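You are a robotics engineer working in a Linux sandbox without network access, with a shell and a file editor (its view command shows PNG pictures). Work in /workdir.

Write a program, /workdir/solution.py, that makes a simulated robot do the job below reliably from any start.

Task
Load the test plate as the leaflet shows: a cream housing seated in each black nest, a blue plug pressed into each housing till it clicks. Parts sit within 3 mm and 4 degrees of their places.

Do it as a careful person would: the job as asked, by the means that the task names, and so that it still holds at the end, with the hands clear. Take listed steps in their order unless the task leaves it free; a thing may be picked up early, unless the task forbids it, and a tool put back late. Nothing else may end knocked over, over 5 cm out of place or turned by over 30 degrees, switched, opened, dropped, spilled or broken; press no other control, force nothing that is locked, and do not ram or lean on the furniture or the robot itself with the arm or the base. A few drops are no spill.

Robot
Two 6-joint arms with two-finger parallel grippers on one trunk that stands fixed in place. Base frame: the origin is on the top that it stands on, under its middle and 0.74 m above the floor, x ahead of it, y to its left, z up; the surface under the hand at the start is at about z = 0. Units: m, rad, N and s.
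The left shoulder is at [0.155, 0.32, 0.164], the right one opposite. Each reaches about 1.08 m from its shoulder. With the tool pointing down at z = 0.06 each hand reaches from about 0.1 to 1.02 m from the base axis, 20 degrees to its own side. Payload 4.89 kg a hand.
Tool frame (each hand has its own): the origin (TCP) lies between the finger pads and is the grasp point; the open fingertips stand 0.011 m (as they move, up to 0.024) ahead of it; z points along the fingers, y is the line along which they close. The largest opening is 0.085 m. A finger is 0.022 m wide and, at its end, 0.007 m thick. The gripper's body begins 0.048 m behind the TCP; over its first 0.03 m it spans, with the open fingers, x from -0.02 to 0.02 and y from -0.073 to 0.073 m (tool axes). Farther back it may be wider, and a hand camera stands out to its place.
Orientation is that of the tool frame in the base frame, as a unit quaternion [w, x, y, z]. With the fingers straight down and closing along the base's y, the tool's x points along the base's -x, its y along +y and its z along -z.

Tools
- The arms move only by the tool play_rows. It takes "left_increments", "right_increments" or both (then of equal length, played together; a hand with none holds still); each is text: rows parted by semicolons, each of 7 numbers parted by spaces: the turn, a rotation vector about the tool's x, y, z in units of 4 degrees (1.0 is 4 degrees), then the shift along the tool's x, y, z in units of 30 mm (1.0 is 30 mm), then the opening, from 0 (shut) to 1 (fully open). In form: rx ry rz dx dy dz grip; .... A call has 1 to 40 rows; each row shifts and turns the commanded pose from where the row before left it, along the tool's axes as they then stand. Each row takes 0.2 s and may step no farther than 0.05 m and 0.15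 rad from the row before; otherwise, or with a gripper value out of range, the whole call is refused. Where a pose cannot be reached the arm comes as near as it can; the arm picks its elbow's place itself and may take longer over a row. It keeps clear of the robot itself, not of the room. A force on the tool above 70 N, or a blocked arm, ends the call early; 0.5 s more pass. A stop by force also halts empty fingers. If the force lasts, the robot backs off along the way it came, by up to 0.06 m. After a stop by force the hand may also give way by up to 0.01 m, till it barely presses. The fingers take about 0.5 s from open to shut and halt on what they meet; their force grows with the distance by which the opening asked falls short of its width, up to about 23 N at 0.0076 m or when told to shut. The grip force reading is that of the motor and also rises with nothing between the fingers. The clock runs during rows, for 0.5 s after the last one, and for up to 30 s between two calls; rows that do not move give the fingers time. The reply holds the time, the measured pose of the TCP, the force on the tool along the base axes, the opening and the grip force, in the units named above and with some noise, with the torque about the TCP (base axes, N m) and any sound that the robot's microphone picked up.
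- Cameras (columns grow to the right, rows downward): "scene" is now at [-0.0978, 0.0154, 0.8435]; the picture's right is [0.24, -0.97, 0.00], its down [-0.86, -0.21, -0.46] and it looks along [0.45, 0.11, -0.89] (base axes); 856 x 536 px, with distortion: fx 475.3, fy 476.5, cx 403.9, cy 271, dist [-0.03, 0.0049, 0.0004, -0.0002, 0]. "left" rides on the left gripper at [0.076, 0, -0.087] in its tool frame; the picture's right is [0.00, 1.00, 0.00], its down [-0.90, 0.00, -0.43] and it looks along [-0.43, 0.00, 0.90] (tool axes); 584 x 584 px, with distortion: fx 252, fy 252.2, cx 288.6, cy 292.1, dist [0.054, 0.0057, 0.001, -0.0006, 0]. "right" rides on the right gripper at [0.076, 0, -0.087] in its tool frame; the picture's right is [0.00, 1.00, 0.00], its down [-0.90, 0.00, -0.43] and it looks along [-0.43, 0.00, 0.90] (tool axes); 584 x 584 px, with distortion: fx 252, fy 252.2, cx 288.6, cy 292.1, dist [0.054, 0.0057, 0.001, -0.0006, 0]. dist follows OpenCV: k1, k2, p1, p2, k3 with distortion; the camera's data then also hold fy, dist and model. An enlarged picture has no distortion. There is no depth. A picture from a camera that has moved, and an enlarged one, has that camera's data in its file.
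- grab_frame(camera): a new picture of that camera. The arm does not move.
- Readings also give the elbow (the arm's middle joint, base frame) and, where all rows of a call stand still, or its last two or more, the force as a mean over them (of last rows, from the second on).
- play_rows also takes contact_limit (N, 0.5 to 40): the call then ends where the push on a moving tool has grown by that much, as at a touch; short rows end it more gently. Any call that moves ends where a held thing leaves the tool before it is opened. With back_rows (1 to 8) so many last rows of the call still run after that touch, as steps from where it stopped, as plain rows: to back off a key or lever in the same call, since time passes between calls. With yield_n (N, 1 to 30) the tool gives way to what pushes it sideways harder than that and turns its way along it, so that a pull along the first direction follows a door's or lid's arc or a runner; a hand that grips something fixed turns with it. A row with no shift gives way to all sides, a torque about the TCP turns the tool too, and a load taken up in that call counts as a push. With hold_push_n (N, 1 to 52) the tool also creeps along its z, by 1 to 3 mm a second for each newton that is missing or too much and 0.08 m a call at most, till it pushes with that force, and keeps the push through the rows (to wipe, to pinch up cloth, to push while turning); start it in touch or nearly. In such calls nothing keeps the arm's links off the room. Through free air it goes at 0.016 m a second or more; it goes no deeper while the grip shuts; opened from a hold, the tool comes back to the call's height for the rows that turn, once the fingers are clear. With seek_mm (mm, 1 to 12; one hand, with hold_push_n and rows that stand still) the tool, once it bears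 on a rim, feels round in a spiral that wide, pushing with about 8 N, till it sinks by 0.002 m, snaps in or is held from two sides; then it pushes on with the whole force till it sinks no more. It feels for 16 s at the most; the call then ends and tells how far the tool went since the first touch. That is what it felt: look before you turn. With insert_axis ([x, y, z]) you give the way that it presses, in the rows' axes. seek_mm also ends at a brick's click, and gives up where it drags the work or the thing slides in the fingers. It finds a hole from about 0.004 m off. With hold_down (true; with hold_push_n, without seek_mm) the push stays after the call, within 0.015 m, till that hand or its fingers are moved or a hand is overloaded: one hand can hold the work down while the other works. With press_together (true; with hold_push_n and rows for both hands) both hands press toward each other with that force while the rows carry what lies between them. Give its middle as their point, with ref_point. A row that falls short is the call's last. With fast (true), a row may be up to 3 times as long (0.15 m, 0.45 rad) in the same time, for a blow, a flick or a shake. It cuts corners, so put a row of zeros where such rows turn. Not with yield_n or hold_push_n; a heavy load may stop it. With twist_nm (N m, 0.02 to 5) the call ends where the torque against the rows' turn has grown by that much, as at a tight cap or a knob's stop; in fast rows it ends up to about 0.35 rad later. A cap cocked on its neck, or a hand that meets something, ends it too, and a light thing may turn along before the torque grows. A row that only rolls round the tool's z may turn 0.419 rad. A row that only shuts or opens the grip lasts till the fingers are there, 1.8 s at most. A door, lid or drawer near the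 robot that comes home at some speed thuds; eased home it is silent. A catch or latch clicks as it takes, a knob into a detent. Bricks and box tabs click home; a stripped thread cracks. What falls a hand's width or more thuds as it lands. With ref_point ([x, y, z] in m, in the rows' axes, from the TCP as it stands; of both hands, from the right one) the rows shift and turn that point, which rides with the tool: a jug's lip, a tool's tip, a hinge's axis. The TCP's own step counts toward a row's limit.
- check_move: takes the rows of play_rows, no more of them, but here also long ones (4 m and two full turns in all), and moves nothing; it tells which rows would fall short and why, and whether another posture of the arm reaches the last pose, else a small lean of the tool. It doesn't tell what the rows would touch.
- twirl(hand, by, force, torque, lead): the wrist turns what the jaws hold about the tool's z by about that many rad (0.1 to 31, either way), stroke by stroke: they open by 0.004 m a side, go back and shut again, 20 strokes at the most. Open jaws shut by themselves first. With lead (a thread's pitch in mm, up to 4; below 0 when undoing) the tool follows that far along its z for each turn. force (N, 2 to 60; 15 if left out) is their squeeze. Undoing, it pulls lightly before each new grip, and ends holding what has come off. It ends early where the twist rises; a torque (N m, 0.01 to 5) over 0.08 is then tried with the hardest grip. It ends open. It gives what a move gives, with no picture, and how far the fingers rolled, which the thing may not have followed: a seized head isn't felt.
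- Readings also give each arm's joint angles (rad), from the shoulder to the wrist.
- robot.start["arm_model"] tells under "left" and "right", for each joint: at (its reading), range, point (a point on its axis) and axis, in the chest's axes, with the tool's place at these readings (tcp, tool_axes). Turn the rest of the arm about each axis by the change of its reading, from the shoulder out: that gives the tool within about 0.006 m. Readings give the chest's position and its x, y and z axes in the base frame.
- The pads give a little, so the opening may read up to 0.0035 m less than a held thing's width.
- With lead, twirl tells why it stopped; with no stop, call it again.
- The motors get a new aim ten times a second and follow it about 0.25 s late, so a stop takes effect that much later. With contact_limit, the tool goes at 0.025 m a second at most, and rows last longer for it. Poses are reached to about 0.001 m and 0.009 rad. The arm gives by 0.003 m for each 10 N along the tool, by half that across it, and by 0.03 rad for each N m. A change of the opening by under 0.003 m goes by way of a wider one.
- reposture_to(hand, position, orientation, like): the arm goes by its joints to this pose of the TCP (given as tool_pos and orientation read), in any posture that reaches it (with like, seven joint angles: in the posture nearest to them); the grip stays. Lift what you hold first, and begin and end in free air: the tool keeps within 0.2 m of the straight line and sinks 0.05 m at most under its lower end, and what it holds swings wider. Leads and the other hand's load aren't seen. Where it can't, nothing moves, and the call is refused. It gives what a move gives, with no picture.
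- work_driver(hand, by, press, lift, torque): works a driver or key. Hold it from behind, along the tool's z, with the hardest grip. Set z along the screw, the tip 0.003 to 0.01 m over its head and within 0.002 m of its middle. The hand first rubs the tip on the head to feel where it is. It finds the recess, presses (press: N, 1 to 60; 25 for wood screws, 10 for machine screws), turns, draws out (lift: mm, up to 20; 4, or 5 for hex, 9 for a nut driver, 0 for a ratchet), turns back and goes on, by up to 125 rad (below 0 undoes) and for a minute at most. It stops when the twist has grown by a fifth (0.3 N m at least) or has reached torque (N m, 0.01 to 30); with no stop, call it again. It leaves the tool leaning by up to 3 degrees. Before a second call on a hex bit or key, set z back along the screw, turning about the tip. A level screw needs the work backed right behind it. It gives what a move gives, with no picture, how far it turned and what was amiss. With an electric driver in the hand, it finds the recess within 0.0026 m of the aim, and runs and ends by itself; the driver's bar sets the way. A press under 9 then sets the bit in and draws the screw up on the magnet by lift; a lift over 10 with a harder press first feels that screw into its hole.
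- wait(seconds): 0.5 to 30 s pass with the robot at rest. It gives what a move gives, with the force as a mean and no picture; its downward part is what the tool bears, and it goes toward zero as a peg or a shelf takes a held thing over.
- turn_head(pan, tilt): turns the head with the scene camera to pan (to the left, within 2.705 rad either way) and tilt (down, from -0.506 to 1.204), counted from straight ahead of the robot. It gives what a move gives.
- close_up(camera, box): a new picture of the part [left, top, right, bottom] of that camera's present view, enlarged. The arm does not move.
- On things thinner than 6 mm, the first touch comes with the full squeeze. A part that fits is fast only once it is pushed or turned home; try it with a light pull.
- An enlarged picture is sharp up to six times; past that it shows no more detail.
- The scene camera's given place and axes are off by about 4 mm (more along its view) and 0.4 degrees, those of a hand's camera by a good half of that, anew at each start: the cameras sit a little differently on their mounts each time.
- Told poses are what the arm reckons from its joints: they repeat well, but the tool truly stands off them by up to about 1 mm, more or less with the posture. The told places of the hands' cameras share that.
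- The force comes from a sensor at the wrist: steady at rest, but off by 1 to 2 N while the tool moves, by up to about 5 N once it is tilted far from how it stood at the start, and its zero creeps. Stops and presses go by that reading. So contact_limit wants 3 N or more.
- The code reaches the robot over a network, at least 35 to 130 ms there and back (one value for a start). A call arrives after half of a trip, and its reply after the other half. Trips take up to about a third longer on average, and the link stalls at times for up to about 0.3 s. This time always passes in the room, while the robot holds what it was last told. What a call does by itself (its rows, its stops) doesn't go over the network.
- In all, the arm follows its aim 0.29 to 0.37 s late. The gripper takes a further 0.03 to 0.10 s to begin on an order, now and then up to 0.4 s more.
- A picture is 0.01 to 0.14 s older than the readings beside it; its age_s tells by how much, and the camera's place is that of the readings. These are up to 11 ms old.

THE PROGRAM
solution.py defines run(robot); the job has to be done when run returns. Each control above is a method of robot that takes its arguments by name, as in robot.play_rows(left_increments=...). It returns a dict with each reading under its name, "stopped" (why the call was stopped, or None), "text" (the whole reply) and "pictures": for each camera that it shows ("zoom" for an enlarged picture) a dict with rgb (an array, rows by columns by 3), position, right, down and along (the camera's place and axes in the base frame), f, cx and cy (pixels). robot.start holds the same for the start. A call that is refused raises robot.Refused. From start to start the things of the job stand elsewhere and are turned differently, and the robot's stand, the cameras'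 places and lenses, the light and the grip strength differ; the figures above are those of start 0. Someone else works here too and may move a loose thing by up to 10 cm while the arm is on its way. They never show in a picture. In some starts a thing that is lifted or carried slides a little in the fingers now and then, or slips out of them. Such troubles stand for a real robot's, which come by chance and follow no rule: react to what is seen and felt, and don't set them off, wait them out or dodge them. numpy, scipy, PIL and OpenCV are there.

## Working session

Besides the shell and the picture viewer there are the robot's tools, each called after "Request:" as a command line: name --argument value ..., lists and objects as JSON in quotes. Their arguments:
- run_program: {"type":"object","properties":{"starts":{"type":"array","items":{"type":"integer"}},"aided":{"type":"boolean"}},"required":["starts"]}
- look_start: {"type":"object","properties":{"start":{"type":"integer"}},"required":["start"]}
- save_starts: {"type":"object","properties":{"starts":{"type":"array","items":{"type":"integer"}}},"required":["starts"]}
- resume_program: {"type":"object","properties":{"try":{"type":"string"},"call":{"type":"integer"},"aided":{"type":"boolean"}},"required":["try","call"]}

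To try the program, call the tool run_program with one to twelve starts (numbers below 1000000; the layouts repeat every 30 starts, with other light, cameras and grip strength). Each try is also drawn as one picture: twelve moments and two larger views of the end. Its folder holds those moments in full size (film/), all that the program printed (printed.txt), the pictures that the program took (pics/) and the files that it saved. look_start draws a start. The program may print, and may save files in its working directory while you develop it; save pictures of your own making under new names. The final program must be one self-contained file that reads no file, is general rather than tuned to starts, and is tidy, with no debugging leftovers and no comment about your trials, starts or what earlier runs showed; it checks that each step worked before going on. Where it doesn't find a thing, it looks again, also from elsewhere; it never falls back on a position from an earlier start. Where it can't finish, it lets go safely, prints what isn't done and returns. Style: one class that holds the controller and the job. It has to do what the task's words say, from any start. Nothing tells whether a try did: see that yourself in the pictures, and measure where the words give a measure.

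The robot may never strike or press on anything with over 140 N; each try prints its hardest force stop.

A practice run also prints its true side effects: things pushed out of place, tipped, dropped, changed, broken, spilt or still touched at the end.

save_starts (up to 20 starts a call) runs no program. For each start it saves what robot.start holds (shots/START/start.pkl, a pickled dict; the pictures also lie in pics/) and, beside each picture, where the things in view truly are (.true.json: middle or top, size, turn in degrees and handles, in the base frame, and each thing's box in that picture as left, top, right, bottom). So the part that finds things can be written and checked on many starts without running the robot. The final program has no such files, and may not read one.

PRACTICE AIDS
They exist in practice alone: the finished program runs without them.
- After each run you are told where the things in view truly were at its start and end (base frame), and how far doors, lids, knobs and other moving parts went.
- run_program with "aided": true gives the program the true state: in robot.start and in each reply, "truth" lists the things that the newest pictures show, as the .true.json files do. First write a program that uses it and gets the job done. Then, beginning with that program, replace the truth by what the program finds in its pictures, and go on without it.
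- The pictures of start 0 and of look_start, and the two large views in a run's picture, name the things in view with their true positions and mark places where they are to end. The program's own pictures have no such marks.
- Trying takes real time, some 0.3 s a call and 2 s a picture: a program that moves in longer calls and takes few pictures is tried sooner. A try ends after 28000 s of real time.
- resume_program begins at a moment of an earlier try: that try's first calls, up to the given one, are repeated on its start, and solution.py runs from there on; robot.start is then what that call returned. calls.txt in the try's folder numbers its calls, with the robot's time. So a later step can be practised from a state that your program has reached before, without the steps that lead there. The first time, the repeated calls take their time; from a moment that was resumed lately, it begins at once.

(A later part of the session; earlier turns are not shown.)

```bash
cd /workdir/dev; cat p3_arm.py p4_see.py
```

```text
# ---------------------------------------------------------------- arms

SIDE = {"left": -1, "right": 1}
OTHER = {"left": "right", "right": "left"}
JOINT_LOW = np.array([-2.9, -1.6, 0.25, -1.1, 0.4, -3.02])
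JOINT_HIGH = np.array([2.9, 1.9, 2.83, 4.7, 2.74, 3.02])
UPPER_ARM, FOREARM, OFFSET, WRIST, HAND = 0.425, 0.392, 0.134, 0.1, 0.242
# Limbs: base, shoulder, upper arm, elbow, forearm and the three parts of the wrist.
LIMB_RADII = np.array([0.06, 0.06, 0.05, 0.055, 0.04, 0.04, 0.04, 0.04])
LIMB_HULLS = np.array([0.075, 0.061, 0.081, 0.07, 0.06, 0.056, 0.056, 0.056])
# Where the balls of each limb's hull sit along it; the forearm's hull juts out past the wrist.
LIMB_BALLS = np.array([(limb, s) for limb, count in enumerate((0, 4, 10, 3, 10, 4, 4, 3))
                       for s in np.linspace(0, 1.06 if limb == 4 else 1, count)])
WIDEST = 0.085
DOWN = turn(y=np.pi)
CAMERA = shift(0.076, 0, -0.087) @ turn(y=-25.5 * DEGREE) @ turn(z=np.pi / 2)


def shoulder_of(hand):
    return np.array([0.06, -0.42 * SIDE[hand], 0.164])


def forward(hand, joints):
    """Tool poses and the ends of the limbs for a table of joint angles."""
    side, shoulder = SIDE[hand], shoulder_of(hand)
    q = np.atleast_2d(joints).T[..., None]
    out = AHEAD * np.cos(q[0]) + LEFT * np.sin(side * q[0])
    aside = side * np.cross(UP, out)
    upper, fore, raised = (out * np.sin(a) + UP * np.cos(a) for a in (q[1], q[1] + q[2], q[1] + q[2] - q[3]))
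    link = side * np.cross(aside, raised)
    elbow = shoulder + UPPER_ARM * upper
    cuff = elbow + FOREARM * fore + 0.007 * aside
    knee = cuff + (OFFSET - 0.007) * aside
    wrist = knee + WRIST * link
    z = aside * np.cos(q[4]) - raised * np.sin(q[4])
    x = -link * np.cos(q[5]) - np.cross(z, link) * np.sin(side * q[5])
    limbs = np.stack(np.broadcast_arrays(
        shoulder - 0.164 * UP, shoulder + 0.02 * UP,
        shoulder + 0.038 * aside, shoulder + 0.15 * aside,
        shoulder + 0.138 * aside - 0.009 * upper, shoulder + 0.138 * aside + 0.4 * upper,
        elbow + 0.027 * aside, elbow + 0.147 * aside,
        elbow + 0.007 * aside, cuff,
        cuff - 0.02 * aside, cuff + 0.12 * aside,
        knee - 0.01 * link, knee + 0.11 * link,
        wrist - 0.02 * z, wrist + 0.06 * z), 1)
    return pose(np.stack([x, np.cross(z, x), z], -1), wrist + HAND * z), limbs.reshape(-1, 8, 2, 3)


def solve(hand, tools):
    """Joint angles (elbow up) for a table of tool poses; NaN where a pose is too far or too near."""
    side = SIDE[hand]
    x, _, z, tcp = np.reshape(tools, (-1, 4, 4))[:, :3].transpose(2, 0, 1)
    wrist = tcp - HAND * z - shoulder_of(hand)
    with np.errstate(invalid="ignore", divide="ignore"):
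        swing = side * np.arctan2(wrist[:, 1], wrist[:, 0]) - np.arcsin(OFFSET / length(wrist[:, :2]))
        out = AHEAD * np.cos(swing)[:, None] + LEFT * np.sin(side * swing)[:, None]
        aside = side * np.cross(UP, out)
        link = side * unit(np.cross(z, aside))
        knee = wrist - WRIST * link
        reach, height = (knee * out).sum(1), knee[:, 2]
        bend = np.arccos((reach ** 2 + height ** 2 - UPPER_ARM ** 2 - FOREARM ** 2) / (2 * UPPER_ARM * FOREARM))
    lift = np.arctan2(reach, height) - np.arctan2(FOREARM * np.sin(bend), UPPER_ARM + FOREARM * np.cos(bend))
    pitch = np.arctan2(-link[:, 2], (link * out).sum(1))
    roll = side * np.arctan2(-(x * np.cross(z, link)).sum(1), -(x * link).sum(1))
    return np.stack([wrap(swing), lift, bend, wrap(lift + bend - pitch - 1.8) + 1.8,
                     angle_between(aside, z), roll], 1)


def hanging(hand, swing, reach, height, roll=0.0):
    """Joint angles with the tool straight down, so far out from the shoulder and so high."""
    side = SIDE[hand]
    tool = (shift(*shoulder_of(hand)[:2]) @ turn(z=side * swing)
            @ shift(reach, side * OFFSET, height) @ turn(z=roll) @ DOWN)
    return solve(hand, tool)[0]


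def fingertip(opening):
    """How far the fingertips stand ahead of the TCP; they swing forward as they close."""
    return np.sqrt(0.0575 ** 2 - (opening / 2 - 0.0057) ** 2) - 0.033


def gripper_balls(opening):
    """Balls (x, y, z, radius) that fill the gripper and its camera, in the tool frame."""
    half, tip = opening / MM / 2, fingertip(opening) / MM
    knuckle, crank = np.array([half + 24, tip - 48]), np.array([54 + 0.28 * half, -76 + 0.2 * half])
    finger = [(x, half + 3.6, tip - 3.6, 3.8) for x in (-7.5, 0, 7.5)]
    finger += [(x, half + 5.8, tip - back, 6) for x in (-5.5, 5.5) for back in (11, 20, 29)]
    finger += [(x, half + 14, tip - 38, 8) for x in (-6, 6)]
    finger += [(x, *knuckle + s * (crank - knuckle), 8.5) for x in (-6, 6) for s in np.linspace(0, 1, 4)]
    finger += [(x, half * s + 8, (tip - 37) * s - 60 * (1 - s), 7.5) for x in (-12, 12) for s in (0.5, 0.85)]
    body = [(0, y, -68, 21) for y in (-26, 0, 26)] + [(0, 0, z, 40) for z in (-108, -135, -165)]
    body += [(81, 0, -98, 22), (58, 0, -115, 18)] + [(-44, y, z, 19) for y in (-8, 8) for z in (-94, -110)]
    return np.vstack([finger, np.multiply(finger, (1, -1, 1, 1)), body]) * MM


def rod(a, b, radius):
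    """Obstacle: a round bar from a to b."""
    way = unit(np.subtract(b, a))
    across = unit(np.cross(way, (0.36, 0.48, 0.8)))
    return Record(pose=pose(np.c_[way, across, np.cross(way, across)], a), radius=radius,
                  boxes=np.array([[(0, 0, 0), (length(np.subtract(b, a)), 0, 0)]]))


def solid(boxes, where=np.eye(4), margin=0.0):
    """Obstacle: boxes (low corner, high corner) in a frame."""
    return Record(pose=where, radius=margin, boxes=np.array(boxes, float))


TRUNK = [rod((0, 0, 0), (0, 0, 0.09), 0.052), rod((-0.035, 0, 0.17), (-0.11, 0, 0.86), 0.04),
         rod((-0.11, 0, 0.8), (-0.11, 0, 0.9), 0.09), solid([[(-0.09, -0.032, 0.1), (0.068, 0.032, 0.18)]])]
ROOMY = 0.03


def room_gaps(centres, radii, obstacles):
    """Gap between each ball and the nearest obstacle, up to ROOMY."""
    flat, sizes = centres.reshape(-1, 3), np.broadcast_to(radii, centres.shape[:-1]).ravel()
    gaps = np.full(len(flat), ROOMY)
    for obstacle in obstacles:
        local = (flat - obstacle.pose[:3, 3]) @ obstacle.pose[:3, :3]
        low, high = obstacle.boxes[:, 0], obstacle.boxes[:, 1]
        outside = np.maximum(low.min(0) - local, local - high.max(0))
        near = np.flatnonzero((outside < (sizes + obstacle.radius + ROOMY)[:, None]).all(1))
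        outside = np.maximum(low - local[near, None], local[near, None] - high)
        distance = length(np.maximum(outside, 0)) + np.minimum(outside.max(2), 0)
        gaps[near] = np.minimum(gaps[near], distance.min(1) - sizes[near] - obstacle.radius)
    return gaps.reshape(centres.shape[:-1])


def limb_gaps(centres, radii, limbs, which):
    """Least gap between the balls and some limbs of the same arm, for each posture."""
    start, way = limbs[:, which, 0], limbs[:, which, 1] - limbs[:, which, 0]
    offset = centres[:, :, None] - start[:, None]
    along = np.clip(np.einsum("nbkc,nkc->nbk", offset, way) / (way * way).sum(-1)[:, None], 0, 1)
    distance = length(offset - along[..., None] * way[:, None])
    return (distance - LIMB_RADII[which] - radii[:, None]).min((1, 2))


def clearance(hand, joints, balls, obstacles):
    """Least gap to the room and to the arm itself for each posture; -1 where it can't be taken.

    The balls ride with the tool; each posture may have a table of its own.
    """
    joints = np.atleast_2d(joints)
    balls = np.broadcast_to(balls, (len(joints), *balls.shape[-2:]))
    gaps = np.full(len(joints), -1.0)
    valid = np.flatnonzero(((joints > JOINT_LOW) & (joints < JOINT_HIGH)).all(1))
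    limb, share = LIMB_BALLS[:, 0].astype(int), LIMB_BALLS[:, 1:]
    for first in range(0, len(valid), 200):
        rows = valid[first:first + 200]
        tools, limbs = forward(hand, joints[rows])
        held = balls[rows, :, :3] @ tools[:, :3, :3].transpose(0, 2, 1) + tools[:, None, :3, 3]
        radii = balls[rows[0], :, 3]
        arm = limbs[:, limb, 0] * (1 - share) + limbs[:, limb, 1] * share
        gaps[rows] = np.min([
            room_gaps(held, radii, obstacles).min(1),
            2 * room_gaps(arm, LIMB_HULLS[limb], obstacles).min(1),
            limb_gaps(held, radii, limbs, [0, 1, 2, 4]) - 0.025,
            limb_gaps(arm[:, limb > 4], LIMB_RADII[limb[limb > 4]], limbs, [0, 1, 2]) - 0.036,
            length(limbs[:, 7, 0, :2] - shoulder_of(hand)[:2]) - OFFSET - 0.01], 0)
    return gaps


def free_swings(hand, swing, obstacles):
    """How far the arm's first joint can turn each way before the low end of the upper arm meets something."""
    ends = []
    for limit in (JOINT_LOW[0], JOINT_HIGH[0]):
        swings = np.linspace(swing, limit, 300)
        gaps = room_gaps(forward(hand, np.c_[swings, np.zeros((300, 5))])[1][:, 2, 0], LIMB_HULLS[2], obstacles)
        blocked = np.flatnonzero(gaps < min(gaps[0] - 0.2 * MM, 4 * MM))
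        ends.append(swings[max(blocked[0] - 1, 0)] if len(blocked) else limit)
    return ends


def arm_rods(hand, joints):
    """An arm as obstacles for the other one."""
    (tool,), (limbs,) = forward(hand, joints)
    return [rod(*ends, radius + 0.02) for ends, radius in zip(limbs, LIMB_RADII)] + [
        rod(*place(tool, [(0, 0, -0.03), (0, 0, -0.13)]), 0.11)]


def sweep(start, end, step):
    """Joint angles on the straight way from start (left out) to end."""
    return np.linspace(start, end, int(np.abs(end - start).max() / step) + 2)[1:]


def cheapest_way(nodes, costs, needs, gaps_of):
    """The numbers of the postures on the cheapest free way from the first to the last, or None.

    A leg is tested only when the cheapest way uses it; needs is the gap wanted at each posture.
    """
    free = set()
    for _ in range(80):
        total, before = dijkstra(csr_matrix(costs), directed=False, indices=len(nodes) - 1, return_predecessors=True)
        if np.isinf(total[0]):
            break
        way = [0]
        while way[-1] != len(nodes) - 1:
            way.append(before[way[-1]])
        for a, b in set(zip(way, way[1:])) - free:
            postures = sweep(nodes[a], nodes[b], 0.025)
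            if (gaps_of(postures) < np.linspace(needs[a], needs[b], len(postures) + 1)[1:]).any():
                costs[a, b] = costs[b, a] = 0
            else:
                free.add((a, b))
        if free.issuperset(zip(way, way[1:])):
            return way
    return None


def route(hand, start, goal, gaps_of, height_cost, random):
    """A free way between two postures as a table of postures, or None; way points are drawn round the direct way."""
    tools = forward(hand, [start, goal])[0]
    exits = [T for tool in tools for z in (0.015, 0.03, 0.05, 0.08, 0.11, 0.15, 0.2)
             for T in (shift(z=z) @ tool, tool @ shift(z=-z))]
    for count, scatter, wanted in ((0, 0, 0.015), (500, 0.06, 0.015), (1200, 0.08, 0.007), (1800, 0.16, 0.005)):
        share = random.uniform(-0.1, 1.1, (count, 1)) + random.normal(0, 0.2, (count, 6)) * (0, 0, 0, 0, 0, 1)
        drawn = start + np.clip(share, 0, 1) * (goal - start)
        drawn[:, 5] += random.normal(0, 3 * scatter, count)
        drawn = forward(hand, drawn)[0]
        drawn[:, :2, 3] += random.normal(0, scatter, (count, 2))
        drawn[:, 2, 3] = tools[:, 2, 3].min() + random.random(count) ** 2 * (np.ptp(tools[:, 2, 3]) + 0.25)
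        nodes = solve(hand, [*exits, *drawn] if count else [])
        nodes = np.vstack([start, nodes[gaps_of(nodes) >= wanted], goal])
        needs = np.full(len(nodes), wanted)
        needs[[0, -1]] = np.minimum(gaps_of(nodes[[0, -1]]) - 2 * MM, wanted)
        spots = forward(hand, nodes)[0][:, :3, 3]
        spans = cdist(spots, spots) + 0.1 * cdist(nodes, nodes)
        costs = (spans + 0.02) * (1 + height_cost * (spots[:, None, 2] + spots[:, 2]) / 2)
        near = spans <= np.sort(spans, axis=1)[:, :16].max(1, keepdims=True)
        way = cheapest_way(nodes, costs * (near | near.T), needs, gaps_of)
        if way:
            return nodes[way][cheapest_way(nodes[way], costs[np.ix_(way, way)], needs[way], gaps_of) or slice(None)]
    return None


# ---------------------------------------------------------------- pictures

MAT = np.array([-0.2, -0.1, 4.9])


def hues(rgb):
    """Red and blue against green, and brightness, each as a logarithm."""
    tones = np.log(cv2.GaussianBlur(rgb.astype(np.float32), (0, 0), 0.7) + 8)
    return np.dstack([tones[..., 0] - tones[..., 1], tones[..., 2] - tones[..., 1], tones[..., 1]])


def mat_colour(rgb):
    """The green mat's hue and brightness in a picture; None if it shows too little mat."""
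    pixels = hues(rgb).reshape(-1, 3)
    mat = ((pixels > (-0.35, -0.25, 4.3)) & (pixels < (-0.09, 0.04, 5.45))).all(1)
    return np.median(pixels[mat], axis=0) if mat.mean() > 0.04 else None


def ramp(values, zero, one):
    return np.clip((values - zero) / (one - zero), 0, 1).astype(np.float32)


def make_view(picture, mat):
    """A picture with its camera and its colour maps; clear is 1 where nothing is in the way."""
    rgb = picture["rgb"]
    red, blue, light = np.moveaxis(hues(rgb) - np.float32([*(mat[:2] - MAT[:2]), 0]), 2, 0)
    lit, grey = ramp(light, 3.2, 3.8), ramp(np.hypot(red, blue), 0.16, 0.09)
    yellow = -blue / np.interp(light, (4.2, 5.2, 5.42, 5.52), (0.27, 0.2, 0.15, 0.08))
    cream = ramp(yellow, 0.3, 0.7) * ramp(blue, -0.52, -0.4) * ramp(np.abs(red - 0.04), 0.17, 0.1) * lit
    colours = {"cream": np.where(rgb.min(2) > 240, np.float32(0.6), cream),
               "blue": ramp(blue, 0.18, 0.36) * ramp(red, -0.05, -0.18),
               "mat": ramp(red, -0.07, -0.14) * ramp(blue, 0.12, 0.03) * lit,
               "black": ramp(light - mat[2], 0.15, -0.15) * grey,
               "white": ramp(light - mat[2], -0.1, 0.2) * grey}
    clear = np.zeros(light.shape, np.float32)
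    clear[3:-3, 3:-3] = 1
    axes = Rotation.from_matrix(np.c_[picture["right"], picture["down"], picture["along"]]).as_matrix()
    return Record(eye=np.array(picture["position"]), axes=axes, dist=picture.get("dist"),
                  focal=np.array([picture["f"], picture.get("fy", picture["f"])]),
                  centre=np.array([picture["cx"], picture["cy"]]), colours=colours, clear=clear, things=[],
                  tones=np.log(cv2.GaussianBlur(rgb.astype(np.float32), (0, 0), 0.8) + 30))


def project(view, points):
    """Pixels of points (base frame) and their depths."""
    local = (points - view.eye) @ view.axes
    depth = np.maximum(local[..., 2:], 1e-3)
    flat = np.clip(local[..., :2] / depth, -3, 3)
    if view.dist is not None:
        k1, k2, p1, p2, _ = view.dist
        x, y = flat[..., :1], flat[..., 1:]
        r2 = np.minimum(x * x + y * y, 4)
        flat = flat * (1 + k1 * r2 + k2 * r2 * r2) + np.concatenate(
            [2 * p1 * x * y + p2 * (r2 + 2 * x * x), p1 * (r2 + 2 * y * y) + 2 * p2 * x * y], -1)
    return flat * view.focal + view.centre, depth[..., 0]


def sample(image, pixels):
    """Picture values at a table of pixels; zero outside the picture."""
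    return cv2.remap(image, np.clip(pixels, -9, 9999).astype(np.float32), None, cv2.INTER_LINEAR)


def fill(image, pixels, value):
    cv2.fillConvexPoly(image, cv2.convexHull(np.int32(pixels * 8)), value, cv2.LINE_8, 3)


def masked(view, solids):
    """The view without what some convex solids (tables of points) cover."""
    view = Record(**{**vars(view), "clear": view.clear.copy()})
    for points in solids:
        pixels, depth = project(view, points)
        if (depth > 0.01).sum() > 2:
            fill(view.clear, pixels[depth > 0.01], 0)
    return view


def among(view, things):
    """The view with the things known to be in it: pairs of a convex solid and the colours that it shows."""
    return Record(**{**vars(view), "things": things})


def uncovered(view, point, colour="none"):
    """The view without the things that stand before a point, and without those that show a colour."""
    distance = length(point - view.eye) - 0.015
    return masked(view, [points for points, colours in view.things
                         if colour in colours or length(points.mean(0) - view.eye) < distance])


def solids_of(model, T):
    return [place(T, points) for points in model.corners]


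def robot_solids(hand, tool, opening):
    """The arm and its gripper as convex solids that hide things in a picture."""
    ball = unit([p for p in block(*[(-1, 0, 1)] * 3) if any(p)])
    half, tip = opening / MM / 2, fingertip(opening) / MM
    pad = block((-11.5, 11.5), (half - 0.3, half + 8), (tip - 1, tip - 38)) + block((-8, 8), (half, half + 8), (tip + 1.5,))
    link = block((-20, 20), (half, half + 33), (tip - 43, tip - 54))
    parts = [pad + block((-8, 8), (half + 15,), (tip - 12, tip - 38)),
             link + block((-14, 14), (half + 3, half + 16), (tip - 32,)),
             link + block((-22, 22), (4, 76), (-62, -90))]
    parts = [np.multiply(part, (1, side, 1)) for part in parts for side in (1, -1)]
    parts.append(block((-21, 21), (-40, 40), (-55, -80)) + turned(2, (0, 0), (-72, 39), (-95, 40)))
    limbs = forward(hand, solve(hand, tool))[1][0]
    return [place(tool, np.multiply(part, MM)) for part in parts] + [
        (np.linspace(a, b, 4)[:, None] + 1.25 * radius * ball).reshape(-1, 3)
        for (a, b), radius in zip(limbs, LIMB_RADII)]
```

```bash
cd /workdir/dev; cat p5_fit.py p6_kind.py
```

```text
# ---------------------------------------------------------------- finding things

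def best_of(pairs):
    """The pair (thing, score) with the highest score."""
    return max(pairs, key=lambda pair: pair[1])


def better(known, other):
    """Of two pairs (thing, score), the known one unless the other scores clearly higher."""
    return other if other[1] > 1.15 * known[1] else known


def level_grid(low, high, cell, height):
    """Points of a level grid: rows along y, columns along x."""
    x, y = np.meshgrid(np.arange(low[0], high[0], cell), np.arange(low[1], high[1], cell))
    return np.dstack([x, y, np.full(x.shape, height)])


def colour_on(grid, view, colour):
    """The colour that a view shows at grid points (0 where hidden), and where it shows them."""
    pixels, depth = project(view, grid)
    clear = sample(view.clear, pixels) * (depth > 0.02)
    return sample(view.colours[colour], pixels) * clear, clear


def search(model, starts, views, colour, reach):
    """Slides the model's outline from each start pose over the views, level and up to reach.

    Gives for each start the best pose and its match (1 if perfect).
    """
    middles = np.array([place(T, model.middle) for T in starts])
    centre, size = middles.mean(0), length(model.size)
    cell, rim = min(size / 60, 5 * MM), 11
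    half = int(0.7 * size / cell) + rim // 2
    span = cell * (half + np.ceil(np.divide(reach, cell)) * np.ones(2))
    grid = level_grid(centre[:2] - span, centre[:2] + span + cell / 2, cell, centre[2])
    scores, seen = np.zeros((len(starts), *(np.array(grid.shape[:2]) - 2 * half)), np.float32), 0.0
    for view in views:
        shown, clear = colour_on(grid, view, colour)
        if clear.mean() < 0.1:
            continue
        seen += 1
        for score, T in zip(scores, starts):
            inside = np.zeros((2 * half + 1,) * 2, np.float32)
            for points in solids_of(model, T):
                cast = view.eye + (points - view.eye) * (view.eye[2] - centre[2]) / (view.eye[2] - points[:, 2:])
                fill(inside, (cast - centre)[:, :2] / cell + half, 1)
            ring = cv2.dilate(inside, np.ones((rim, rim))) - inside
            template = inside / max(inside.sum(), 1) - ring / max(ring.sum(), 1)
            score += cv2.matchTemplate(shown - clear / 2, template, cv2.TM_CCORR)
    found = []
    for score, T in zip(scores, starts):
        row, column = np.unravel_index(score.argmax(), score.shape)
        found.append((shift(*grid[row + half, column + half] - centre) @ T, score.max() / max(seen, 1)))
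    return found


def hidden(model, points, eye):
    """Which points lie behind the model, as seen from the eye (all in the model's frame)."""
    result = np.zeros(len(points), bool)
    for planes in model.planes:
        near = points @ planes[:, :3].T + planes[:, 3] + 0.25 * MM
        far = eye @ planes[:, :3].T + planes[:, 3] + 0.25 * MM
        with np.errstate(divide="ignore", invalid="ignore"):
            crossing = near / (near - far)
        enter = np.where(near > far, crossing, 0).max(1, initial=0)
        leave = np.where(near < far, crossing, 1).min(1, initial=1)
        result |= enter < leave
    return result


def visible_edges(model, T, view, outline_only):
    """Edge points that the view shows, each with the way across its edge (base frame)."""
    points, along, first, second, sharp = np.split(model.edges, (3, 6, 9, 12), axis=1)
    eye = place(inverse(T), view.eye)
    facing = [(normal * (eye - points)).sum(1) > 0 for normal in (first, second)]
    keep = np.flatnonzero((facing[0] != facing[1]) | (facing[0] & (sharp[:, 0] > outline_only)))
    across = np.cross(along[keep], unit(eye - points[keep]))
    pixels, _ = project(view, place(T, points[keep]))
    usable = (sample(view.clear, pixels[None])[0] > 0.99) & (length(across) > 0.25)
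    points, normals, across = points[keep[usable]], (first + second)[keep[usable]], unit(across[usable])
    across *= np.where((across * normals).sum(1) < 0, -1, 1)[:, None]
    seen = ~hidden(model, points, eye)
    if outline_only:
        seen[seen] = ~hidden(model, (points + 1.5 * MM * across)[seen], eye)
    return place(T, points[seen]), across[seen] @ T[:3, :3].T


def find_edges(model, T, view, reach, colour):
    """Searches across each visible edge of the model for the edge in the picture.

    With a colour, only the outline counts, where that colour ends. Gives the points, the ways
    across, how far off the picture's edges lie, how clear they are (0 to 1) and the pixel size.
    """
    points, across = visible_edges(model, T, view, colour is not None)
    if len(points) < 6:
        return points[:0], across[:0], *np.zeros((3, 0))
    pixel = project(view, points)[1] / view.focal[0]
    step = max(0.7 * np.median(pixel), reach / 16)
    count = int(reach / step) + 4
    offsets = np.arange(-count, count + 1) * step
    pixels, _ = project(view, points[:, None] + offsets[:, None] * across[:, None])
    if colour:
        slope = ndimage.gaussian_filter1d(sample(view.colours[colour], pixels), 1.2, axis=1, order=1)
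        strength = np.maximum(-slope, 0) / 0.12
    else:
        strength = length(ndimage.gaussian_filter1d(sample(view.tones, pixels), 1.0, axis=1, order=1)) / 0.035
    before, here, after = strength[:, :-2], strength[:, 1:-1], strength[:, 2:]
    clarity = here ** 2 / (1 + here ** 2) * ((here > before) & (here >= after))
    best = np.argmax(clarity * np.exp(-(offsets[1:-1] / max(reach, 2 * step)) ** 2), axis=1)
    before, here, after, clarity = (a[np.arange(len(best)), best] for a in (before, here, after, clarity))
    between = 0.5 * (before - after) / np.minimum(before - 2 * here + after, -1e-6)
    return points, across, offsets[1:-1][best] + step * np.clip(between, -1, 1), clarity, pixel


def fit(model, start, views, spread, reaches, colour=None, frame=np.eye(4)):
    """Moves the model from its start pose onto the edges in the views, once for each reach (mm).

    spread is the doubt about the start (three turns, three shifts, on the frame's axes). With a
    colour, the long reaches go by its outline. Gives the pose and the share of edges that agree.
    """
    T, agreement, axes = start, 0.0, frame[:3, :3]
    for reach in np.multiply(reaches, MM):
        points, across, offsets, clarity, pixel = map(np.concatenate, zip(
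            *(find_edges(model, T, view, reach, colour if reach > 4 * MM else None) for view in views)))
        if len(points) < 12:
            return T, 0.0
        middle = place(T, model.middle)
        effect = np.hstack([np.cross(points - middle, across) @ axes, across @ axes])
        moved = np.r_[rotation_of(T @ inverse(start)) @ axes, (middle - place(start, model.middle)) @ axes]
        stiffness = (max(reach, 2 * MM, 2 * np.median(pixel)) / np.asarray(spread)) ** 2
        change = np.zeros(6)
        for share in (1, 0.5, 0.33, 0.25, 0.25):
            error = (offsets - effect @ change) / np.maximum(reach * share, pixel / 2)
            weight = clarity / (1 + error ** 2) ** 2
            change = np.linalg.solve(effect.T * weight @ effect + np.diag(stiffness),
                                     effect.T * weight @ offsets - stiffness * moved)
        T = shift(*middle + axes @ change[3:]) @ turn(*axes @ change[:3]) @ shift(*-middle) @ T
        error = (offsets - effect @ change) / np.maximum(max(reach / 2, 0.6 * MM), 0.7 * pixel)
        agreement = np.mean(np.minimum(2 * clarity, 1) * np.exp(-error ** 2))
    return T, agreement


WIDE = (12, 8, 5, 4, 3, 2, 2, 1.5, 1.2)
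FINE = (4, 3, 2, 2, 1.5, 1.2, 1.2)


def mount_error(view, tool):
    """How far off a hand's camera sees its own open fingers (tool axes), and how clearly they show."""
    T, agreement = best_of(fit(PADS, tool @ shift(*start), [view], (0.001,) * 3 + (0.004,) * 3, (4, 3, 2, 1.5, 1, 0.7))
                           for start in np.multiply(block(*[(-2, 2)] * 3), MM))
    return Record(offset=(inverse(tool) @ T)[:3, 3], agreement=agreement)


def shown_share(model, T, view):
    """How much of the model lies in the clear part of the view."""
    pixels, depth = project(view, place(T, model.points))
    return np.mean(sample(view.clear, pixels[None])[0] * (depth > 0.02))


def best_views(model, T, views, count, colour="none"):
    """The views that show the model largest and most completely."""
    middle = place(T, model.middle)
    worth = [shown_share(model, T, uncovered(view, middle, colour)) ** 3 * np.sqrt(view.focal[0]) / length(view.eye - middle)
             for view in views]
    return [views[k] for k in np.argsort(worth)[::-1][:count]]


def lying(model, headings, *turns):
    """The model on the bench with its middle over the origin: in each turn, at so many headings."""
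    return [turn(z=k * 2 * np.pi / headings) @ shift(*-place(T, model.middle)[:2], -place(T, model.points)[:, 2].min()) @ T
            for T in turns for k in range(headings)]


LOOSE = (0.15, 0.15, 0.2, 0.02, 0.02, 0.008)


def coloured_share(kind, T, view):
    """How much of what the view shows of a part at T has the part's colour."""
    inside = np.zeros_like(view.clear)
    for points in solids_of(kind.model, T):
        fill(inside, project(view, points)[0], 1)
    inside *= view.clear
    return (inside * view.colours[kind.colour]).sum() / max(inside.sum(), 1)


def refit(kind, start, views):
    """The pose of a part that lies about at start, and its worth: how well its edges and colour fit (0 to 1)."""
    middle = place(start, kind.model.middle)
    plain = [uncovered(view, middle, kind.colour) for view in views]
    T, _ = fit(kind.model, start, plain, LOOSE, (16, 12, 8, 6, 5), kind.colour)
    T, agreement = fit(kind.model, T, [uncovered(view, middle) for view in views], LOOSE, (6, *FINE))
    shown = np.mean([shown_share(kind.model, T, view) for view in plain])
    return T, agreement * search(kind.model, [T], plain, kind.colour, 2 * MM)[0][1] / np.sqrt(max(shown, 0.4))


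def polish(model, T, view, spread, frame):
    """Tries the fit from poses that look much like T, tipped about the frame's y, while one agrees better."""
    best = fit(model, T, [view], spread, FINE, None, frame)
    for _ in range(3):
        T, agreement = best
        middle, axis = place(T, model.middle), frame[:3, 1]
        ray = unit(middle - view.eye)
        starts = [shift(*middle + along * MM * ray + aside * MM * np.cross(ray, axis))
                  @ turn(*tip * axis) @ shift(*-middle) @ T
                  for along, aside, tip in block((-5, 0, 5), (0,), (-0.1, 0, 0.1)) + block((0,), (-4, 4), (0,))]
        best = best_of([best, *(fit(model, start, [view], spread, FINE, None, frame) for start in starts)])
        if best[1] < agreement + 0.02:
            break
    return best


def identify(kind, rests, spot, levels, views, reach):
    """The pose in which a part lies near a spot, in one of the rests on one of the levels, and its worth."""
    def liking(pair):
        return pair[1] * (1 if pair[0][2, 2] > 0.9 else 0.85)

    starts = [shift(*spot[:2], level) @ rest for level in levels for rest in rests]
    views = best_views(kind.model, starts[0], views, 3, kind.colour)
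    top = max((place(T, kind.model.middle) for T in starts), key=lambda middle: middle[2])
    found = search(kind.model, starts, [uncovered(view, top, kind.colour) for view in views], kind.colour, reach)
    found.sort(key=liking, reverse=True)
    tried, results = [], [(starts[0], 0.0)]
    for start, match in found:
        if match < max(0.13, 0.6 * found[0][1]) or len(tried) > 7 * len(levels) + len(rests) / 60:
            break
        if all(apart(start, other)[1] > 0.45 or abs(start - other)[2, 3] > 0.01 for other in tried):
            tried.append(start)
            results.append(refit(kind, start, views[:2]))
    return max(results, key=liking)


CELL = 4 * MM
BENCH = level_grid((-0.24, -0.5), (0.84, 1.12), CELL, 0.0)


def likely_spots(kind, views, allowed):
    """Allowed places where the views agree on a patch of the kind's colour, the likeliest first."""
    shown, clear = np.sum([colour_on(BENCH + UP * kind.core, view, kind.colour) for view in views], 0)
    share = shown / (clear + 0.3)
    width = kind.model.size.min() / CELL
    score = ndimage.gaussian_filter(share, 0.25 * width) - ndimage.gaussian_filter(share, 2 * width)
    peaks = (score == ndimage.maximum_filter(score, int(1.5 * width))) & (score > 0.15) & allowed
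    return BENCH[peaks][np.argsort(-score[peaks])]


LEVEL = (1e-4, 1e-4, 0.05, 0.01, 0.01, 1e-5)


def find_plate(views):
    """The plate's pose and how well it fits, by its three black nests."""
    starts = [shift(0.35, 0.3) @ turn(z=yaw) for yaw in np.arange(-40, 41, 4) * DEGREE]
    start, match = best_of(search(NEST_TOPS, starts, views, "black", (0.3, 0.6)))
    T, agreement = fit(PLATE, start, best_views(PLATE, start, views, 2), LEVEL, (10, 8, 6, 4, 3, 3, 2))
    return T, agreement * (match > 0.15)


def find_leaflet(views, plate):
    """The pose of the leaflet behind the plate and how well it fits."""
    starts = [shift(*plate[:2, 3] + (0.17, 0)) @ turn(z=yaw) for yaw in np.arange(-24, 25, 3) * DEGREE]
    start, _ = best_of(search(BOARD_FOOT, starts, views, "white", (0.11, 0.25)))
    views = best_views(BOARD, start, views, 4)
    return best_of(fit(BOARD, start @ shift(y=aside), views, (0.002, 0.002, 0.1, 0.02, 0.03, 0.001),
                       (30, 20, 12, 8, 5, 4), "white") for aside in np.arange(-3, 4) * 0.03)


# ---------------------------------------------------------------- the two kinds of part

QUARTER = np.pi / 2
ON_SIDE = [turn(x=QUARTER), turn(x=-QUARTER)]


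def pinch(point, frame, width, cost, spare=27.0, inset=8.0, aside=0.0):
    """A grasp along the frame's -z, closing along its y, on a point inset from the fingertips (mm)."""
    tool = shift(*np.multiply(point, MM)) @ frame @ DOWN @ shift(aside * MM, 0, inset * MM - fingertip(width * MM))
    return Record(tool=tool, width=width * MM, opening=min((width + spare) * MM, WIDEST), cost=cost)


def fits_round(grasp, model):
    """Whether the gripper has room round the part, both open and shut."""
    def gap(opening):
        balls = gripper_balls(opening)
        return room_gaps(place(grasp.tool, balls[:, :3]), balls[:, 3], [solid(model.boxes)]).min()
    return gap(grasp.opening) > 2 * MM and gap(grasp.width) > -2.5 * MM


def housing_grasps():
    """Across the flat sides from any way round, and from foot to tube for one that lies on its side.

    For narrow places there are grasps from above all along the housing, with the hand only just open.
    """
    sides = [(6, 42), (-8, 42), (20, 42), (6, 52), (-12, 54), (30, 52), (36, 40), (10, 26), (-35, 26), (-50, 26)]
    for pitch, flip in itertools.product(np.arange(24) * 15 * DEGREE, (0, np.pi)):
        frame = turn(y=pitch) @ turn(z=flip)
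        across = [pinch((x, 0, z), frame, 51, np.hypot(x - 6, z - 42) / 60) for x, z in sides]
        along = [pinch((x, 0, 51.5), turn(x=QUARTER) @ frame, 74, 0.5) for x in (-28, -40, -50, -58)]
        yield from [grasp for grasp in across if fits_round(grasp, HOUSING)][:3]
        yield from [grasp for grasp in along if fits_round(grasp, HOUSING)][:1]
    for x, flip in itertools.product(np.arange(-58, 67, 4), (0, np.pi)):
        z, width = (33, 51) if x < -20 else (48, 51) if x < 44 else (60, 36)
        grasp = pinch((x, 0, z), turn(z=flip), width, 0.6 + abs(x - 6) / 60, 13)
        if fits_round(grasp, HOUSING):
            yield grasp


def plug_grasps():
    """On the knob with the pads above the flange; on the flange's rim or end to end for one that has toppled."""
    for pitch in np.arange(-5, 6) * 11 * DEGREE:
        aside = 8 * np.sin(pitch)
        inset = (7.5 - (11 - abs(aside)) * abs(np.sin(pitch))) / np.cos(pitch)
        yield pinch((0, 0, 20.5), turn(y=pitch), 18, 0, 27, inset, aside)
    for pitch in np.arange(4, 21) * 15 * DEGREE:
        yield pinch((0, 0, 8.75), turn(y=pitch), 29, 0.5, 20, 4)
    for side in ON_SIDE:
        yield pinch((0, 0, 13), side, 26, 0.6, 20, 5)


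def carried(balls, T):
    return np.c_[place(T, balls[:, :3]), balls[:, 3]]


def grasp_table(grasps, balls, spins):
    """The grasps as tables, repeated for each spin about z that leaves the part the same."""
    grasps = [Record(**{**vars(grasp), "tool": turn(z=spin * 2 * np.pi / spins) @ grasp.tool})
              for spin, grasp in itertools.product(range(spins), grasps)]
    return Record(
        spins=spins, **{name: np.array([vars(grasp)[name] for grasp in grasps]) for name in vars(grasps[0])},
        open=np.array([gripper_balls(grasp.opening) for grasp in grasps]),
        shut=np.array([gripper_balls(grasp.width) for grasp in grasps]),
        loaded=np.array([np.vstack([gripper_balls(grasp.width), carried(balls, inverse(grasp.tool))])
                         for grasp in grasps]))


def tipped(*degrees):
    return [turn(y=angle * DEGREE) for angle in degrees]


def every_way_up(count):
    """Turns that bring evenly spread sides of a thing to the top."""
    return [turn(y=np.arccos(1 - (2 * k + 1) / count)) @ turn(z=2.4 * k) for k in range(count)]


HOUSING_BALLS = np.array(block((-50, -17, 17, 50), (0,), (25, 52, 80))) @ np.eye(3, 4) * MM + (0, 0, 0, 0.026)
PLUG_BALLS = np.array([(0, 0, 13, 15)]) * MM

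# rests: how a part may lie on level ground; tumbles: how else it may lie, leaning on something.
# stands: how it may be put down on the bench, the most useful first.
HOUSINGS = Record(
    name="housing", model=HOUSING, colour="cream", core=0.035, reach=0.047, hover=0.1, backing=0.015, leeway=4.5 * MM,
    balls=HOUSING_BALLS,
    boxes=np.array([[(-70.5, -26, 0), (46, 26, 67)], [(-73.5, -19, 51), (-27, 19, 89.5)],
                    [(-27, -14.5, 66), (10, 14.5, 80.6)], [(11.3, -15, 66), (47, 15, 86)],
                    [(46, -18, 11), (73.5, 18, 67)], [(46, -13, 66), (73.5, 13, 93)],
                    [(38, 6, 85), (53, 12, 104.5)]]) * MM,
    grasps=grasp_table(housing_grasps(), HOUSING_BALLS, 1),
    rests=lying(HOUSING, 24, *tipped(0, 90, -90, 180), *ON_SIDE), tumbles=lying(HOUSING, 18, *every_way_up(100)),
    stands=[lying(HOUSING, 8, *turns) for turns in (tipped(0, -10.5), tipped(90), ON_SIDE)])
PLUGS = Record(
    name="plug", model=PLUG, colour="blue", core=0.012, reach=0.02, hover=0.08, backing=0.0, leeway=6 * MM,
    balls=PLUG_BALLS,
    boxes=PLUG.boxes, grasps=grasp_table(plug_grasps(), PLUG_BALLS, 16),
    rests=lying(PLUG, 1, *tipped(0, 180)) + lying(PLUG, 16, *tipped(57, 110)),
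    tumbles=lying(PLUG, 16, *tipped(25, 45, 70, 90, 125, 150)),
    stands=[lying(PLUG, 8 if tilt else 1, *tipped(tilt)) for tilt in (0, 57, 110, 135)])

# Where a housing sits on the plate, and a plug in its housing.
SEATS = [shift(-19.5 * MM, y * MM, 31 * MM) @ turn(z=np.pi) for y in NEST_Y]
PORT = shift(-4.9 * MM, 0, 72.5 * MM)
```

```bash
cd /workdir/dev; cat p7_plan.py tap.py; cat bench.py rp.py n.sh
```

```text
# ---------------------------------------------------------------- planning

def floor(height):
    return solid([[(-2, -2, -1), (2, 2, height)]])


def obstacles_of(parts):
    return [solid(part.kind.boxes, part.pose, part.margin) for part in parts]


def new_part(kind, T, margin=0.0):
    """margin: how far off the pose may be; doubts: added to the cost of grasps that have failed."""
    return Record(kind=kind, pose=T, margin=margin, nest=None, handled=0, doubts=dict.fromkeys(SIDE, 0.0))


def middle_of(part):
    return place(part.pose, part.kind.model.middle)


def fixtures_of(plate, leaflet, wall):
    """The plate, the leaflet, the walls ahead and to the right, and the next work place with its own leaflet."""
    border = plate[1, 3] - 0.38
    return [solid(PLATE.boxes, plate),
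            solid([[(-0.004, -0.22, 0), (0.01, 0.22, 0.308)]], leaflet @ turn(y=np.arctan2(150, 264)), 0.004),
            solid([[(wall, -2, 0), (2, 2, 2)], [(-2, -2, 0), (2, border - 0.73, 2)],
                   [(plate[0, 3] - 0.14, -2, 0), (2, border, 0.14)], [(wall - 0.25, -2, 0), (2, border, 0.28)]])]


def parkings(hand, swing, obstacles):
    """Upright postures out of the other arm's way: as the arm stands, then swung to either side."""
    low, high = free_swings(hand, swing, obstacles)
    others = np.clip([-0.8, -1.6, 0.6], min(low + 0.04, swing), max(high - 0.04, swing))
    return [hanging(hand, s, 0.27, 0.62) for s in [swing, *(s for s in np.unique(others) if abs(s - swing) > 0.1)]]


def access(hand, kind, T, obstacles, swings, wanted=True):
    """What each wanted grasp costs this arm on a part at T (infinite where it fails), with its postures.

    The open hand has to get in and out along its own axis, and the part has to come up, either
    straight or back along the hand.
    """
    grasps = kind.grasps
    tools = T @ grasps.tool
    lean = angle_between(tools[:, :3, 2], -UP)

    def tested(cost, poses, balls, room):
        alive = np.flatnonzero(np.isfinite(cost))
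        joints, cost = solve(hand, poses[alive]), cost.copy()
        joints[(joints[:, 0] < swings[0]) | (joints[:, 0] > swings[1])] = np.nan
        gaps = clearance(hand, joints, balls[alive], room)
        cost[alive] += np.where(gaps > 2 * MM, 0.1 * ramp(gaps, 0.025, 0) ** 2, np.inf)
        return cost

    joints = np.nan_to_num(solve(hand, tools))
    strain = np.maximum(0.25 - np.minimum(joints - JOINT_LOW, JOINT_HIGH - joints), 0).sum(1)
    cost = np.where(wanted & (lean < 63 * DEGREE), 1.2 * lean ** 2 + 0.4 * lean + 2 * strain, np.inf)
    cost = tested(cost, tools, grasps.shut, obstacles + [floor(0)])
    cost = tested(cost, tools, grasps.shut[:, -1:], [solid(kind.boxes, T)])
    for back in np.linspace(0, kind.hover, 4):
        cost = tested(cost, tools @ shift(z=-back), grasps.open, obstacles + [floor(0)])
    cost = tested(cost, shift(z=0.025) @ tools, grasps.shut, obstacles)
    raised = shift(z=0.025) @ T @ shift(x=kind.backing) @ grasps.tool
    lifts = np.array([shift(z=0.03) @ raised, raised @ shift(z=-0.04), shift(z=0.11) @ tools])
    costs = np.array([tested(cost + 0.1 * number, lift, grasps.loaded, obstacles + [floor(0.02)])
                      for number, lift in enumerate(lifts)])
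    return Record(cost=costs.min(0), joints=joints, lifts=lifts[costs.argmin(0), np.arange(len(tools))])


def plan_look(point, eyes, obstacles, postures, random):
    """A posture from which a hand's camera sees a point from near, and a parking for the other arm.

    It keeps away from the eyes: the places from which the point has been seen before.
    """
    target = np.array([0.04, 0, 0.22])
    sight = np.linspace(CAMERA[:3, 3], target, 12)[4:8]
    balls = np.vstack([gripper_balls(WIDEST), np.c_[sight, [0.01] * len(sight)]])
    eighths = np.arange(8) * np.pi / 4
    tools = np.array([shift(*point) @ turn(z=way) @ turn(y=lean) @ turn(z=roll) @ DOWN @ shift(*-target)
                      for lean in (0.1, 0.35, 0.65) for way in eighths for roll in eighths])
    looks = []
    for hand, other in OTHER.items():
        joints = solve(hand, tools)
        low, high = free_swings(hand, postures[hand][0], obstacles)
        joints[(joints[:, 0] < low) | (joints[:, 0] > high)] = np.nan
        costs = angle_between(tools[:, :3, 2], -UP) + 0.15 * length(joints - postures[hand])
        costs += 0.3 * random.random(len(costs))
        for eye in eyes:
            costs += ramp(length((tools @ CAMERA)[:, :3, 3] - eye), 0.15, 0)
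        for parking in parkings(other, postures[other][0], obstacles):
            free = np.flatnonzero(clearance(hand, joints, balls, obstacles + arm_rods(other, parking)) > 0.015)
            if len(free):
                best = free[costs[free].argmin()]
                looks.append(Record(hand=hand, cost=costs[best], postures={hand: joints[best], other: parking}))
                break
    return min(looks, key=lambda look: look.cost, default=None)


def plan_moves(part, goals, obstacles, postures, hands=SIDE, favoured=-1):
    """Ways to bring a part to one of the goal poses, the cheapest first.

    The obstacles leave the part out; postures tells how both arms stand. A plug may be taken at
    one spin and left at another. The favoured grasp is kept unless another is much better.
    """
    kind, moves = part.kind, []
    own = obstacles_of([part])
    liking = kind.grasps.cost - 0.25 * (np.arange(len(kind.grasps.cost)) == favoured)

    def by_spin(table):
        return table.reshape(kind.grasps.spins, -1, *table.shape[1:])

    for hand in hands:
        other, present = OTHER[hand], postures[hand]
        before, after = (free_swings(hand, present[0], room) for room in (obstacles + own, obstacles))
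        for number, parking in enumerate(parkings(other, postures[other][0], obstacles + own)):
            room = obstacles + arm_rods(other, parking)
            take = access(hand, kind, part.pose, room, before)
            outset = by_spin(take.cost + liking + part.doubts[hand] + 0.05 * length(take.joints - present))
            wanted = np.tile(np.isfinite(outset).any(0), kind.grasps.spins)
            for goal in goals if wanted.any() else []:
                leave = access(hand, kind, goal, room, after, wanted)
                costs = outset[:, None] + by_spin(leave.cost) + 0.15 * (number > 0)
                costs += 0.08 * length(by_spin(take.joints)[:, None] - by_spin(leave.joints))
                *spins, grasp = np.unravel_index(costs.argmin(), costs.shape)
                first, second = np.multiply(spins, costs.shape[2]) + grasp
                if np.isfinite(costs.min()):
                    moves.append(Record(
                        part=part, goal=goal, hand=hand, cost=costs.min(), first=first, second=second,
                        lift=take.lifts[first], hover=leave.lifts[second],
                        postures={hand: leave.joints[second], other: parking}))
            if any(move.hand == hand and move.cost < 0.9 for move in moves):
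                break
    return sorted(moves, key=lambda move: move.cost)




# ---- development tap (not part of the final program)
import pickle, time, traceback


class Tap:
    def __init__(s, robot):
        s.r, s.start, s.Refused, s.log, s.truth = robot, robot.start, robot.Refused, [], {}
        s.keep('start', {}, robot.start)

    def keep(s, name, args, reply):
        r = dict(reply)
        if r.get('pictures'):
            r['pictures'] = {c: {**p, 'rgb': cv2.imencode('.png', p['rgb'], [cv2.IMWRITE_PNG_COMPRESSION, 1])[1]} for c, p in r['pictures'].items()}
        s.log.append((name, args, r))
        if reply.get('truth'): s.truth = reply['truth']

    def __getattr__(s, name):
        def call(**args):
            reply = getattr(s.r, name)(**args)
            s.keep(name, args, reply)
            return reply
        return call


def mm(v): return np.round(np.asarray(v) * 1000, 1).tolist()


class Dev(PlateLoader):
    notes = []

    def note(s, *a):
        s.notes.append(f"[{len(s.robot.log) - 1} t{s.reading['t']:.0f}] " + ' '.join(map(str, a)))

    def true_of(s, part):
        tr = s.robot.truth
        tr = tr.get('things', []) if isinstance(tr, dict) else tr
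        c = place(part.pose, part.kind.model.middle)
        t = [t for t in tr if part.kind.name in t['name']]
        est = f"{part.kind.name}{mm(c)} y{heading(part.pose) / DEGREE:.1f} t{angle_between(part.pose[:3, 2], UP) / DEGREE:.1f}"
        if not t: return est
        t = min(t, key=lambda t: length(c - t['centre']))
        return est + f" | err{mm(c - t['centre'])} y{t['yaw']} t{t['tilt']}"

    def map_bench(s, views):
        ok = super().map_bench(views)
        s.note('plate', mm(s.plate[:3, 3]), round(heading(s.plate) / DEGREE, 1), ok, 'leaflet', mm(s.fixtures[1].pose[:3, 3]) if len(s.fixtures) > 1 else None)
        s.note('mounts', {h: (mm(m.offset), round(m.agreement, 2)) for h, m in s.mounts.items()})
        return ok

    def find_parts(s, views, **k):
        n = list(s.parts); IDENT.clear()
        super().find_parts(views, **k)
        s.note('identify', IDENT)
        for p in s.parts:
            if not any(p is q for q in n): s.note('found', s.true_of(p))

    def locate(s, *a):
        WORTHS.clear()
        try: return super().locate(*a)
        finally: s.worths.append((WORTHS[:1], sorted(WORTHS[1:])[::-1][:3]))

    def find_again(s, part, view):
        s.worths = []
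        try: super().find_again(part, view)
        finally: s.note('again', s.true_of(part), *s.worths)

    def measure_held(s, view):
        AGREE.clear(); before = s.held.pose
        try: super().measure_held(view)
        finally: s.note('held', s.true_of(s.held.part), max(AGREE), 'moved', mm((s.held.pose - before)[:3, 3]), np.round(rotation_of(s.held.pose @ inverse(before)) / DEGREE, 1))

    def measure_plate(s, view):
        AGREE.clear()
        try: super().measure_plate(view)
        finally: s.note('plate', mm(s.plate[:2, 3]), round(heading(s.plate) / DEGREE, 2), AGREE)

    def is_in_place(s, h, view):
        try: return super().is_in_place(h, view)
        finally: s.note('place', s.true_of(h), AGREE[-1:], round(float(coloured_share(h.kind, h.pose, s.clear_for(view, h))), 2))

    def choose_move(s):
        t = time.process_time(); m = super().choose_move()
        if m is None: s.note('NO MOVE')
        else:
            G = m.part.pose @ m.part.kind.grasps.tool[m.first]
            s.note('MOVE', m.hand, m.part.kind.name, mm(m.part.pose[:2, 3]), '>', m.nest, mm(m.goal[:2, 3]), f"cost {m.cost:.2f} lean {angle_between(G[:3, 2], -UP) / DEGREE:.0f} g{m.first} {time.process_time() - t:.1f}s")
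        return m

    def play(s, hand, poses, **g):
        try:
            return super().play(hand, poses, **g)
        except RuntimeError as e:
            s.note('PLAY', e, mm(s.tool(hand)[:3, 3]), s.reading[hand + '_ft_force']); raise
        finally:
            heard = [l for l in s.reading['text'].split('\n') if 'heard' in l or 'leant' in l]
            if len(poses) and (heard or (g and s.reading['stopped'])):
                s.note('  stop' if s.reading['stopped'] else '  ran', 'left', mm((s.tool(hand) - poses[-1])[:3, 3]), s.reading[hand + '_ft_force'], heard, list(g))

    def set_grip(s, hand, opening):
        super().set_grip(hand, opening)
        if opening == 0: s.note('  grip', s.opening(hand))

    def recover(s, *a):
        s.note('RECOVER', traceback.format_exc().strip().split('\n')[-1])
        return super().recover(*a)


WORTHS, AGREE, IDENT = [], [], []
_refit, _fit, _identify = refit, fit, identify


def refit(*a):
    r = _refit(*a); WORTHS.append(round(float(r[1]), 2)); return r


def identify(*a):
    r = _identify(*a); IDENT.append(round(float(r[1]), 2)); return r


def fit(*a, **k):
    r = _fit(*a, **k); AGREE.append(round(float(r[1]), 2)); return r


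def run(robot):
    tap = Tap(robot)
    job = Dev(tap)
    try:
        job.work()
    except Exception:
        job.note(traceback.format_exc()); print(traceback.format_exc()[-300:])
    finally:
        open('notes.txt', 'w').write('\n'.join(job.notes) + '\n')
        pickle.dump(tap.log, open('tap.pkl', 'wb'))
from rp import *
import os
def ppose(t): return shift(*t['centre'])@turn(x=t['tilt']*DEGREE*0)@shift(*-PLUG.middle)
def cases(runs):
    """held views: (run, i, kind, view, true pose)"""
    for run in runs:
        L=load(run)
        for i,(n,a,r) in enumerate(L):
            if n in('grab_frame','close_up') and a['camera'] in SIDE:
                st=state(L,i);h=a['camera']
                if st[h+'_gripper_force']<10: continue
                v=view_at(L,i)
                tr=v.truth or view_at(L,i-1).truth
                c=[t for t in tr if ('hous' in t['name'] or t['name']=='test plug')]
                if not c: continue
                t=min(c,key=lambda t:length(np.array(t['centre'])-v.tool[:3,3]))
                if t['tilt']>4: continue
                if 'hous' in t['name']: yield run,i,HOUSINGS,v,hpose({**t,'tilt':0}),n
                else: yield run,i,PLUGS,v,ppose(t),n
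# offline helpers: load a tap, rebuild views, draw overlays
import sys,pickle,glob
sys.path.insert(0,'/workdir/dev')
exec(open('/workdir/dev/final.py').read())
from sheet import sheet
def load(run):
    d=glob.glob(f'/workdir/runs/{run}*')[0];return pickle.load(open(d+'/tap.pkl','rb'))
def decode(r):
    r=dict(r)
    if r.get('pictures'): r['pictures']={c:{**p,'rgb':cv2.imdecode(p['rgb'],1)} for c,p in r['pictures'].items()}
    return r
def tool_of(r,h):
    w,x,y,z=r[h+'_orientation'];return pose(Rotation.from_quat([x,y,z,w]).as_matrix(),r[h+'_tool_pos'])
def state(L,i):
    while 'left_tool_pos' not in L[i][2]: i-=1
    return L[i][2]
def campose(p): return pose(Rotation.from_matrix(np.c_[p['right'],p['down'],p['along']]).as_matrix(),p['position'])
_M={}
def mount(L,h):
    if (id(L),h) not in _M:
        told=inverse(tool_of(L[0][2],h))@campose(L[0][2]['pictures'][h])
        ps=[decode(r)['pictures'][h] for n,a,r in L[:20] if n=='start' or (n=='grab_frame' and a['camera']==h)][:3]
        m=max((mount_error(make_view(p,MAT),campose(p)@inverse(told)) for p in ps),key=lambda m:m.agreement);m.told=told;m.L=L;_M[id(L),h]=m
    return _M[id(L),h]
def view_at(L,i):
    name,args,r=L[i];r=decode(r);cam=args['camera'];pic=r['pictures']['zoom' if name=='close_up' else cam]
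    j=i
    while L[j][0]!='grab_frame': j-=1
    mat=mat_colour(decode(L[j][2])['pictures'][cam]['rgb']);st=state(L,i)
    v=make_view(pic,MAT if mat is None else mat)
    st=dict(st)
    if cam in SIDE:
        c=mount(L,cam);T=campose(L[j][2]['pictures'][cam])@inverse(c.told);v.eye-=T[:3,:3]@c.offset
        x,y,z,w=Rotation.from_matrix(T[:3,:3]).as_quat();st[cam+'_orientation']=[w,x,y,z];st[cam+'_tool_pos']=T[:3,3]
    v=masked(v,[p for h in SIDE for p in robot_solids(h,tool_of(st,h),st[h+'_opening'])]);v.rgb=pic['rgb'];v.cam=cam
    v.tool=tool_of(st,cam) if cam in SIDE else None
    tr=r.get('truth') or [];v.truth=tr.get('things',[]) if isinstance(tr,dict) else tr
    return v
def hpose(t): return shift(*t['centre'])@turn(z=t['yaw']*DEGREE)@turn(y=-t['tilt']*DEGREE)@shift(*-HOUSING.middle)
def overlay(v,items,scale=2,crop=None,dim=True):
    im=cv2.resize(v.rgb,None,fx=scale,fy=scale,interpolation=cv2.INTER_CUBIC)
    if dim: im=(im*(0.6+0.4*cv2.resize(v.clear,None,fx=scale,fy=scale))[...,None]).astype(np.uint8)
    for model,T,col in items:
        p,_=visible_edges(model,T,v,False)
        for q in project(v,p)[0]: cv2.circle(im,tuple(np.int32((q+.5)*scale*8-4)),8,col,-1,cv2.LINE_AA,3)
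    if crop is not None:
        px=project(v,crop)[0];a=np.maximum(px.min(0)-25,0)*scale;b=(px.max(0)+25)*scale;im=im[int(a[1]):int(b[1]),int(a[0]):int(b[0])]
    return im
def mm(v): return np.round(np.asarray(v)*1000,1).tolist()
# n.sh run from to : notes between call numbers
awk -v a=${2:-0} -v b=${3:-9999} '{n=substr($1,2)+0; if(n>=a&&n<=b) print}' /workdir/runs/$1/notes.txt | sed 's/the commanded pose is now the measured one//; s/np.float64//g; s/, /,/g; s/\[.contact_limit.\]//' | cut -c1-${4:-190}
```

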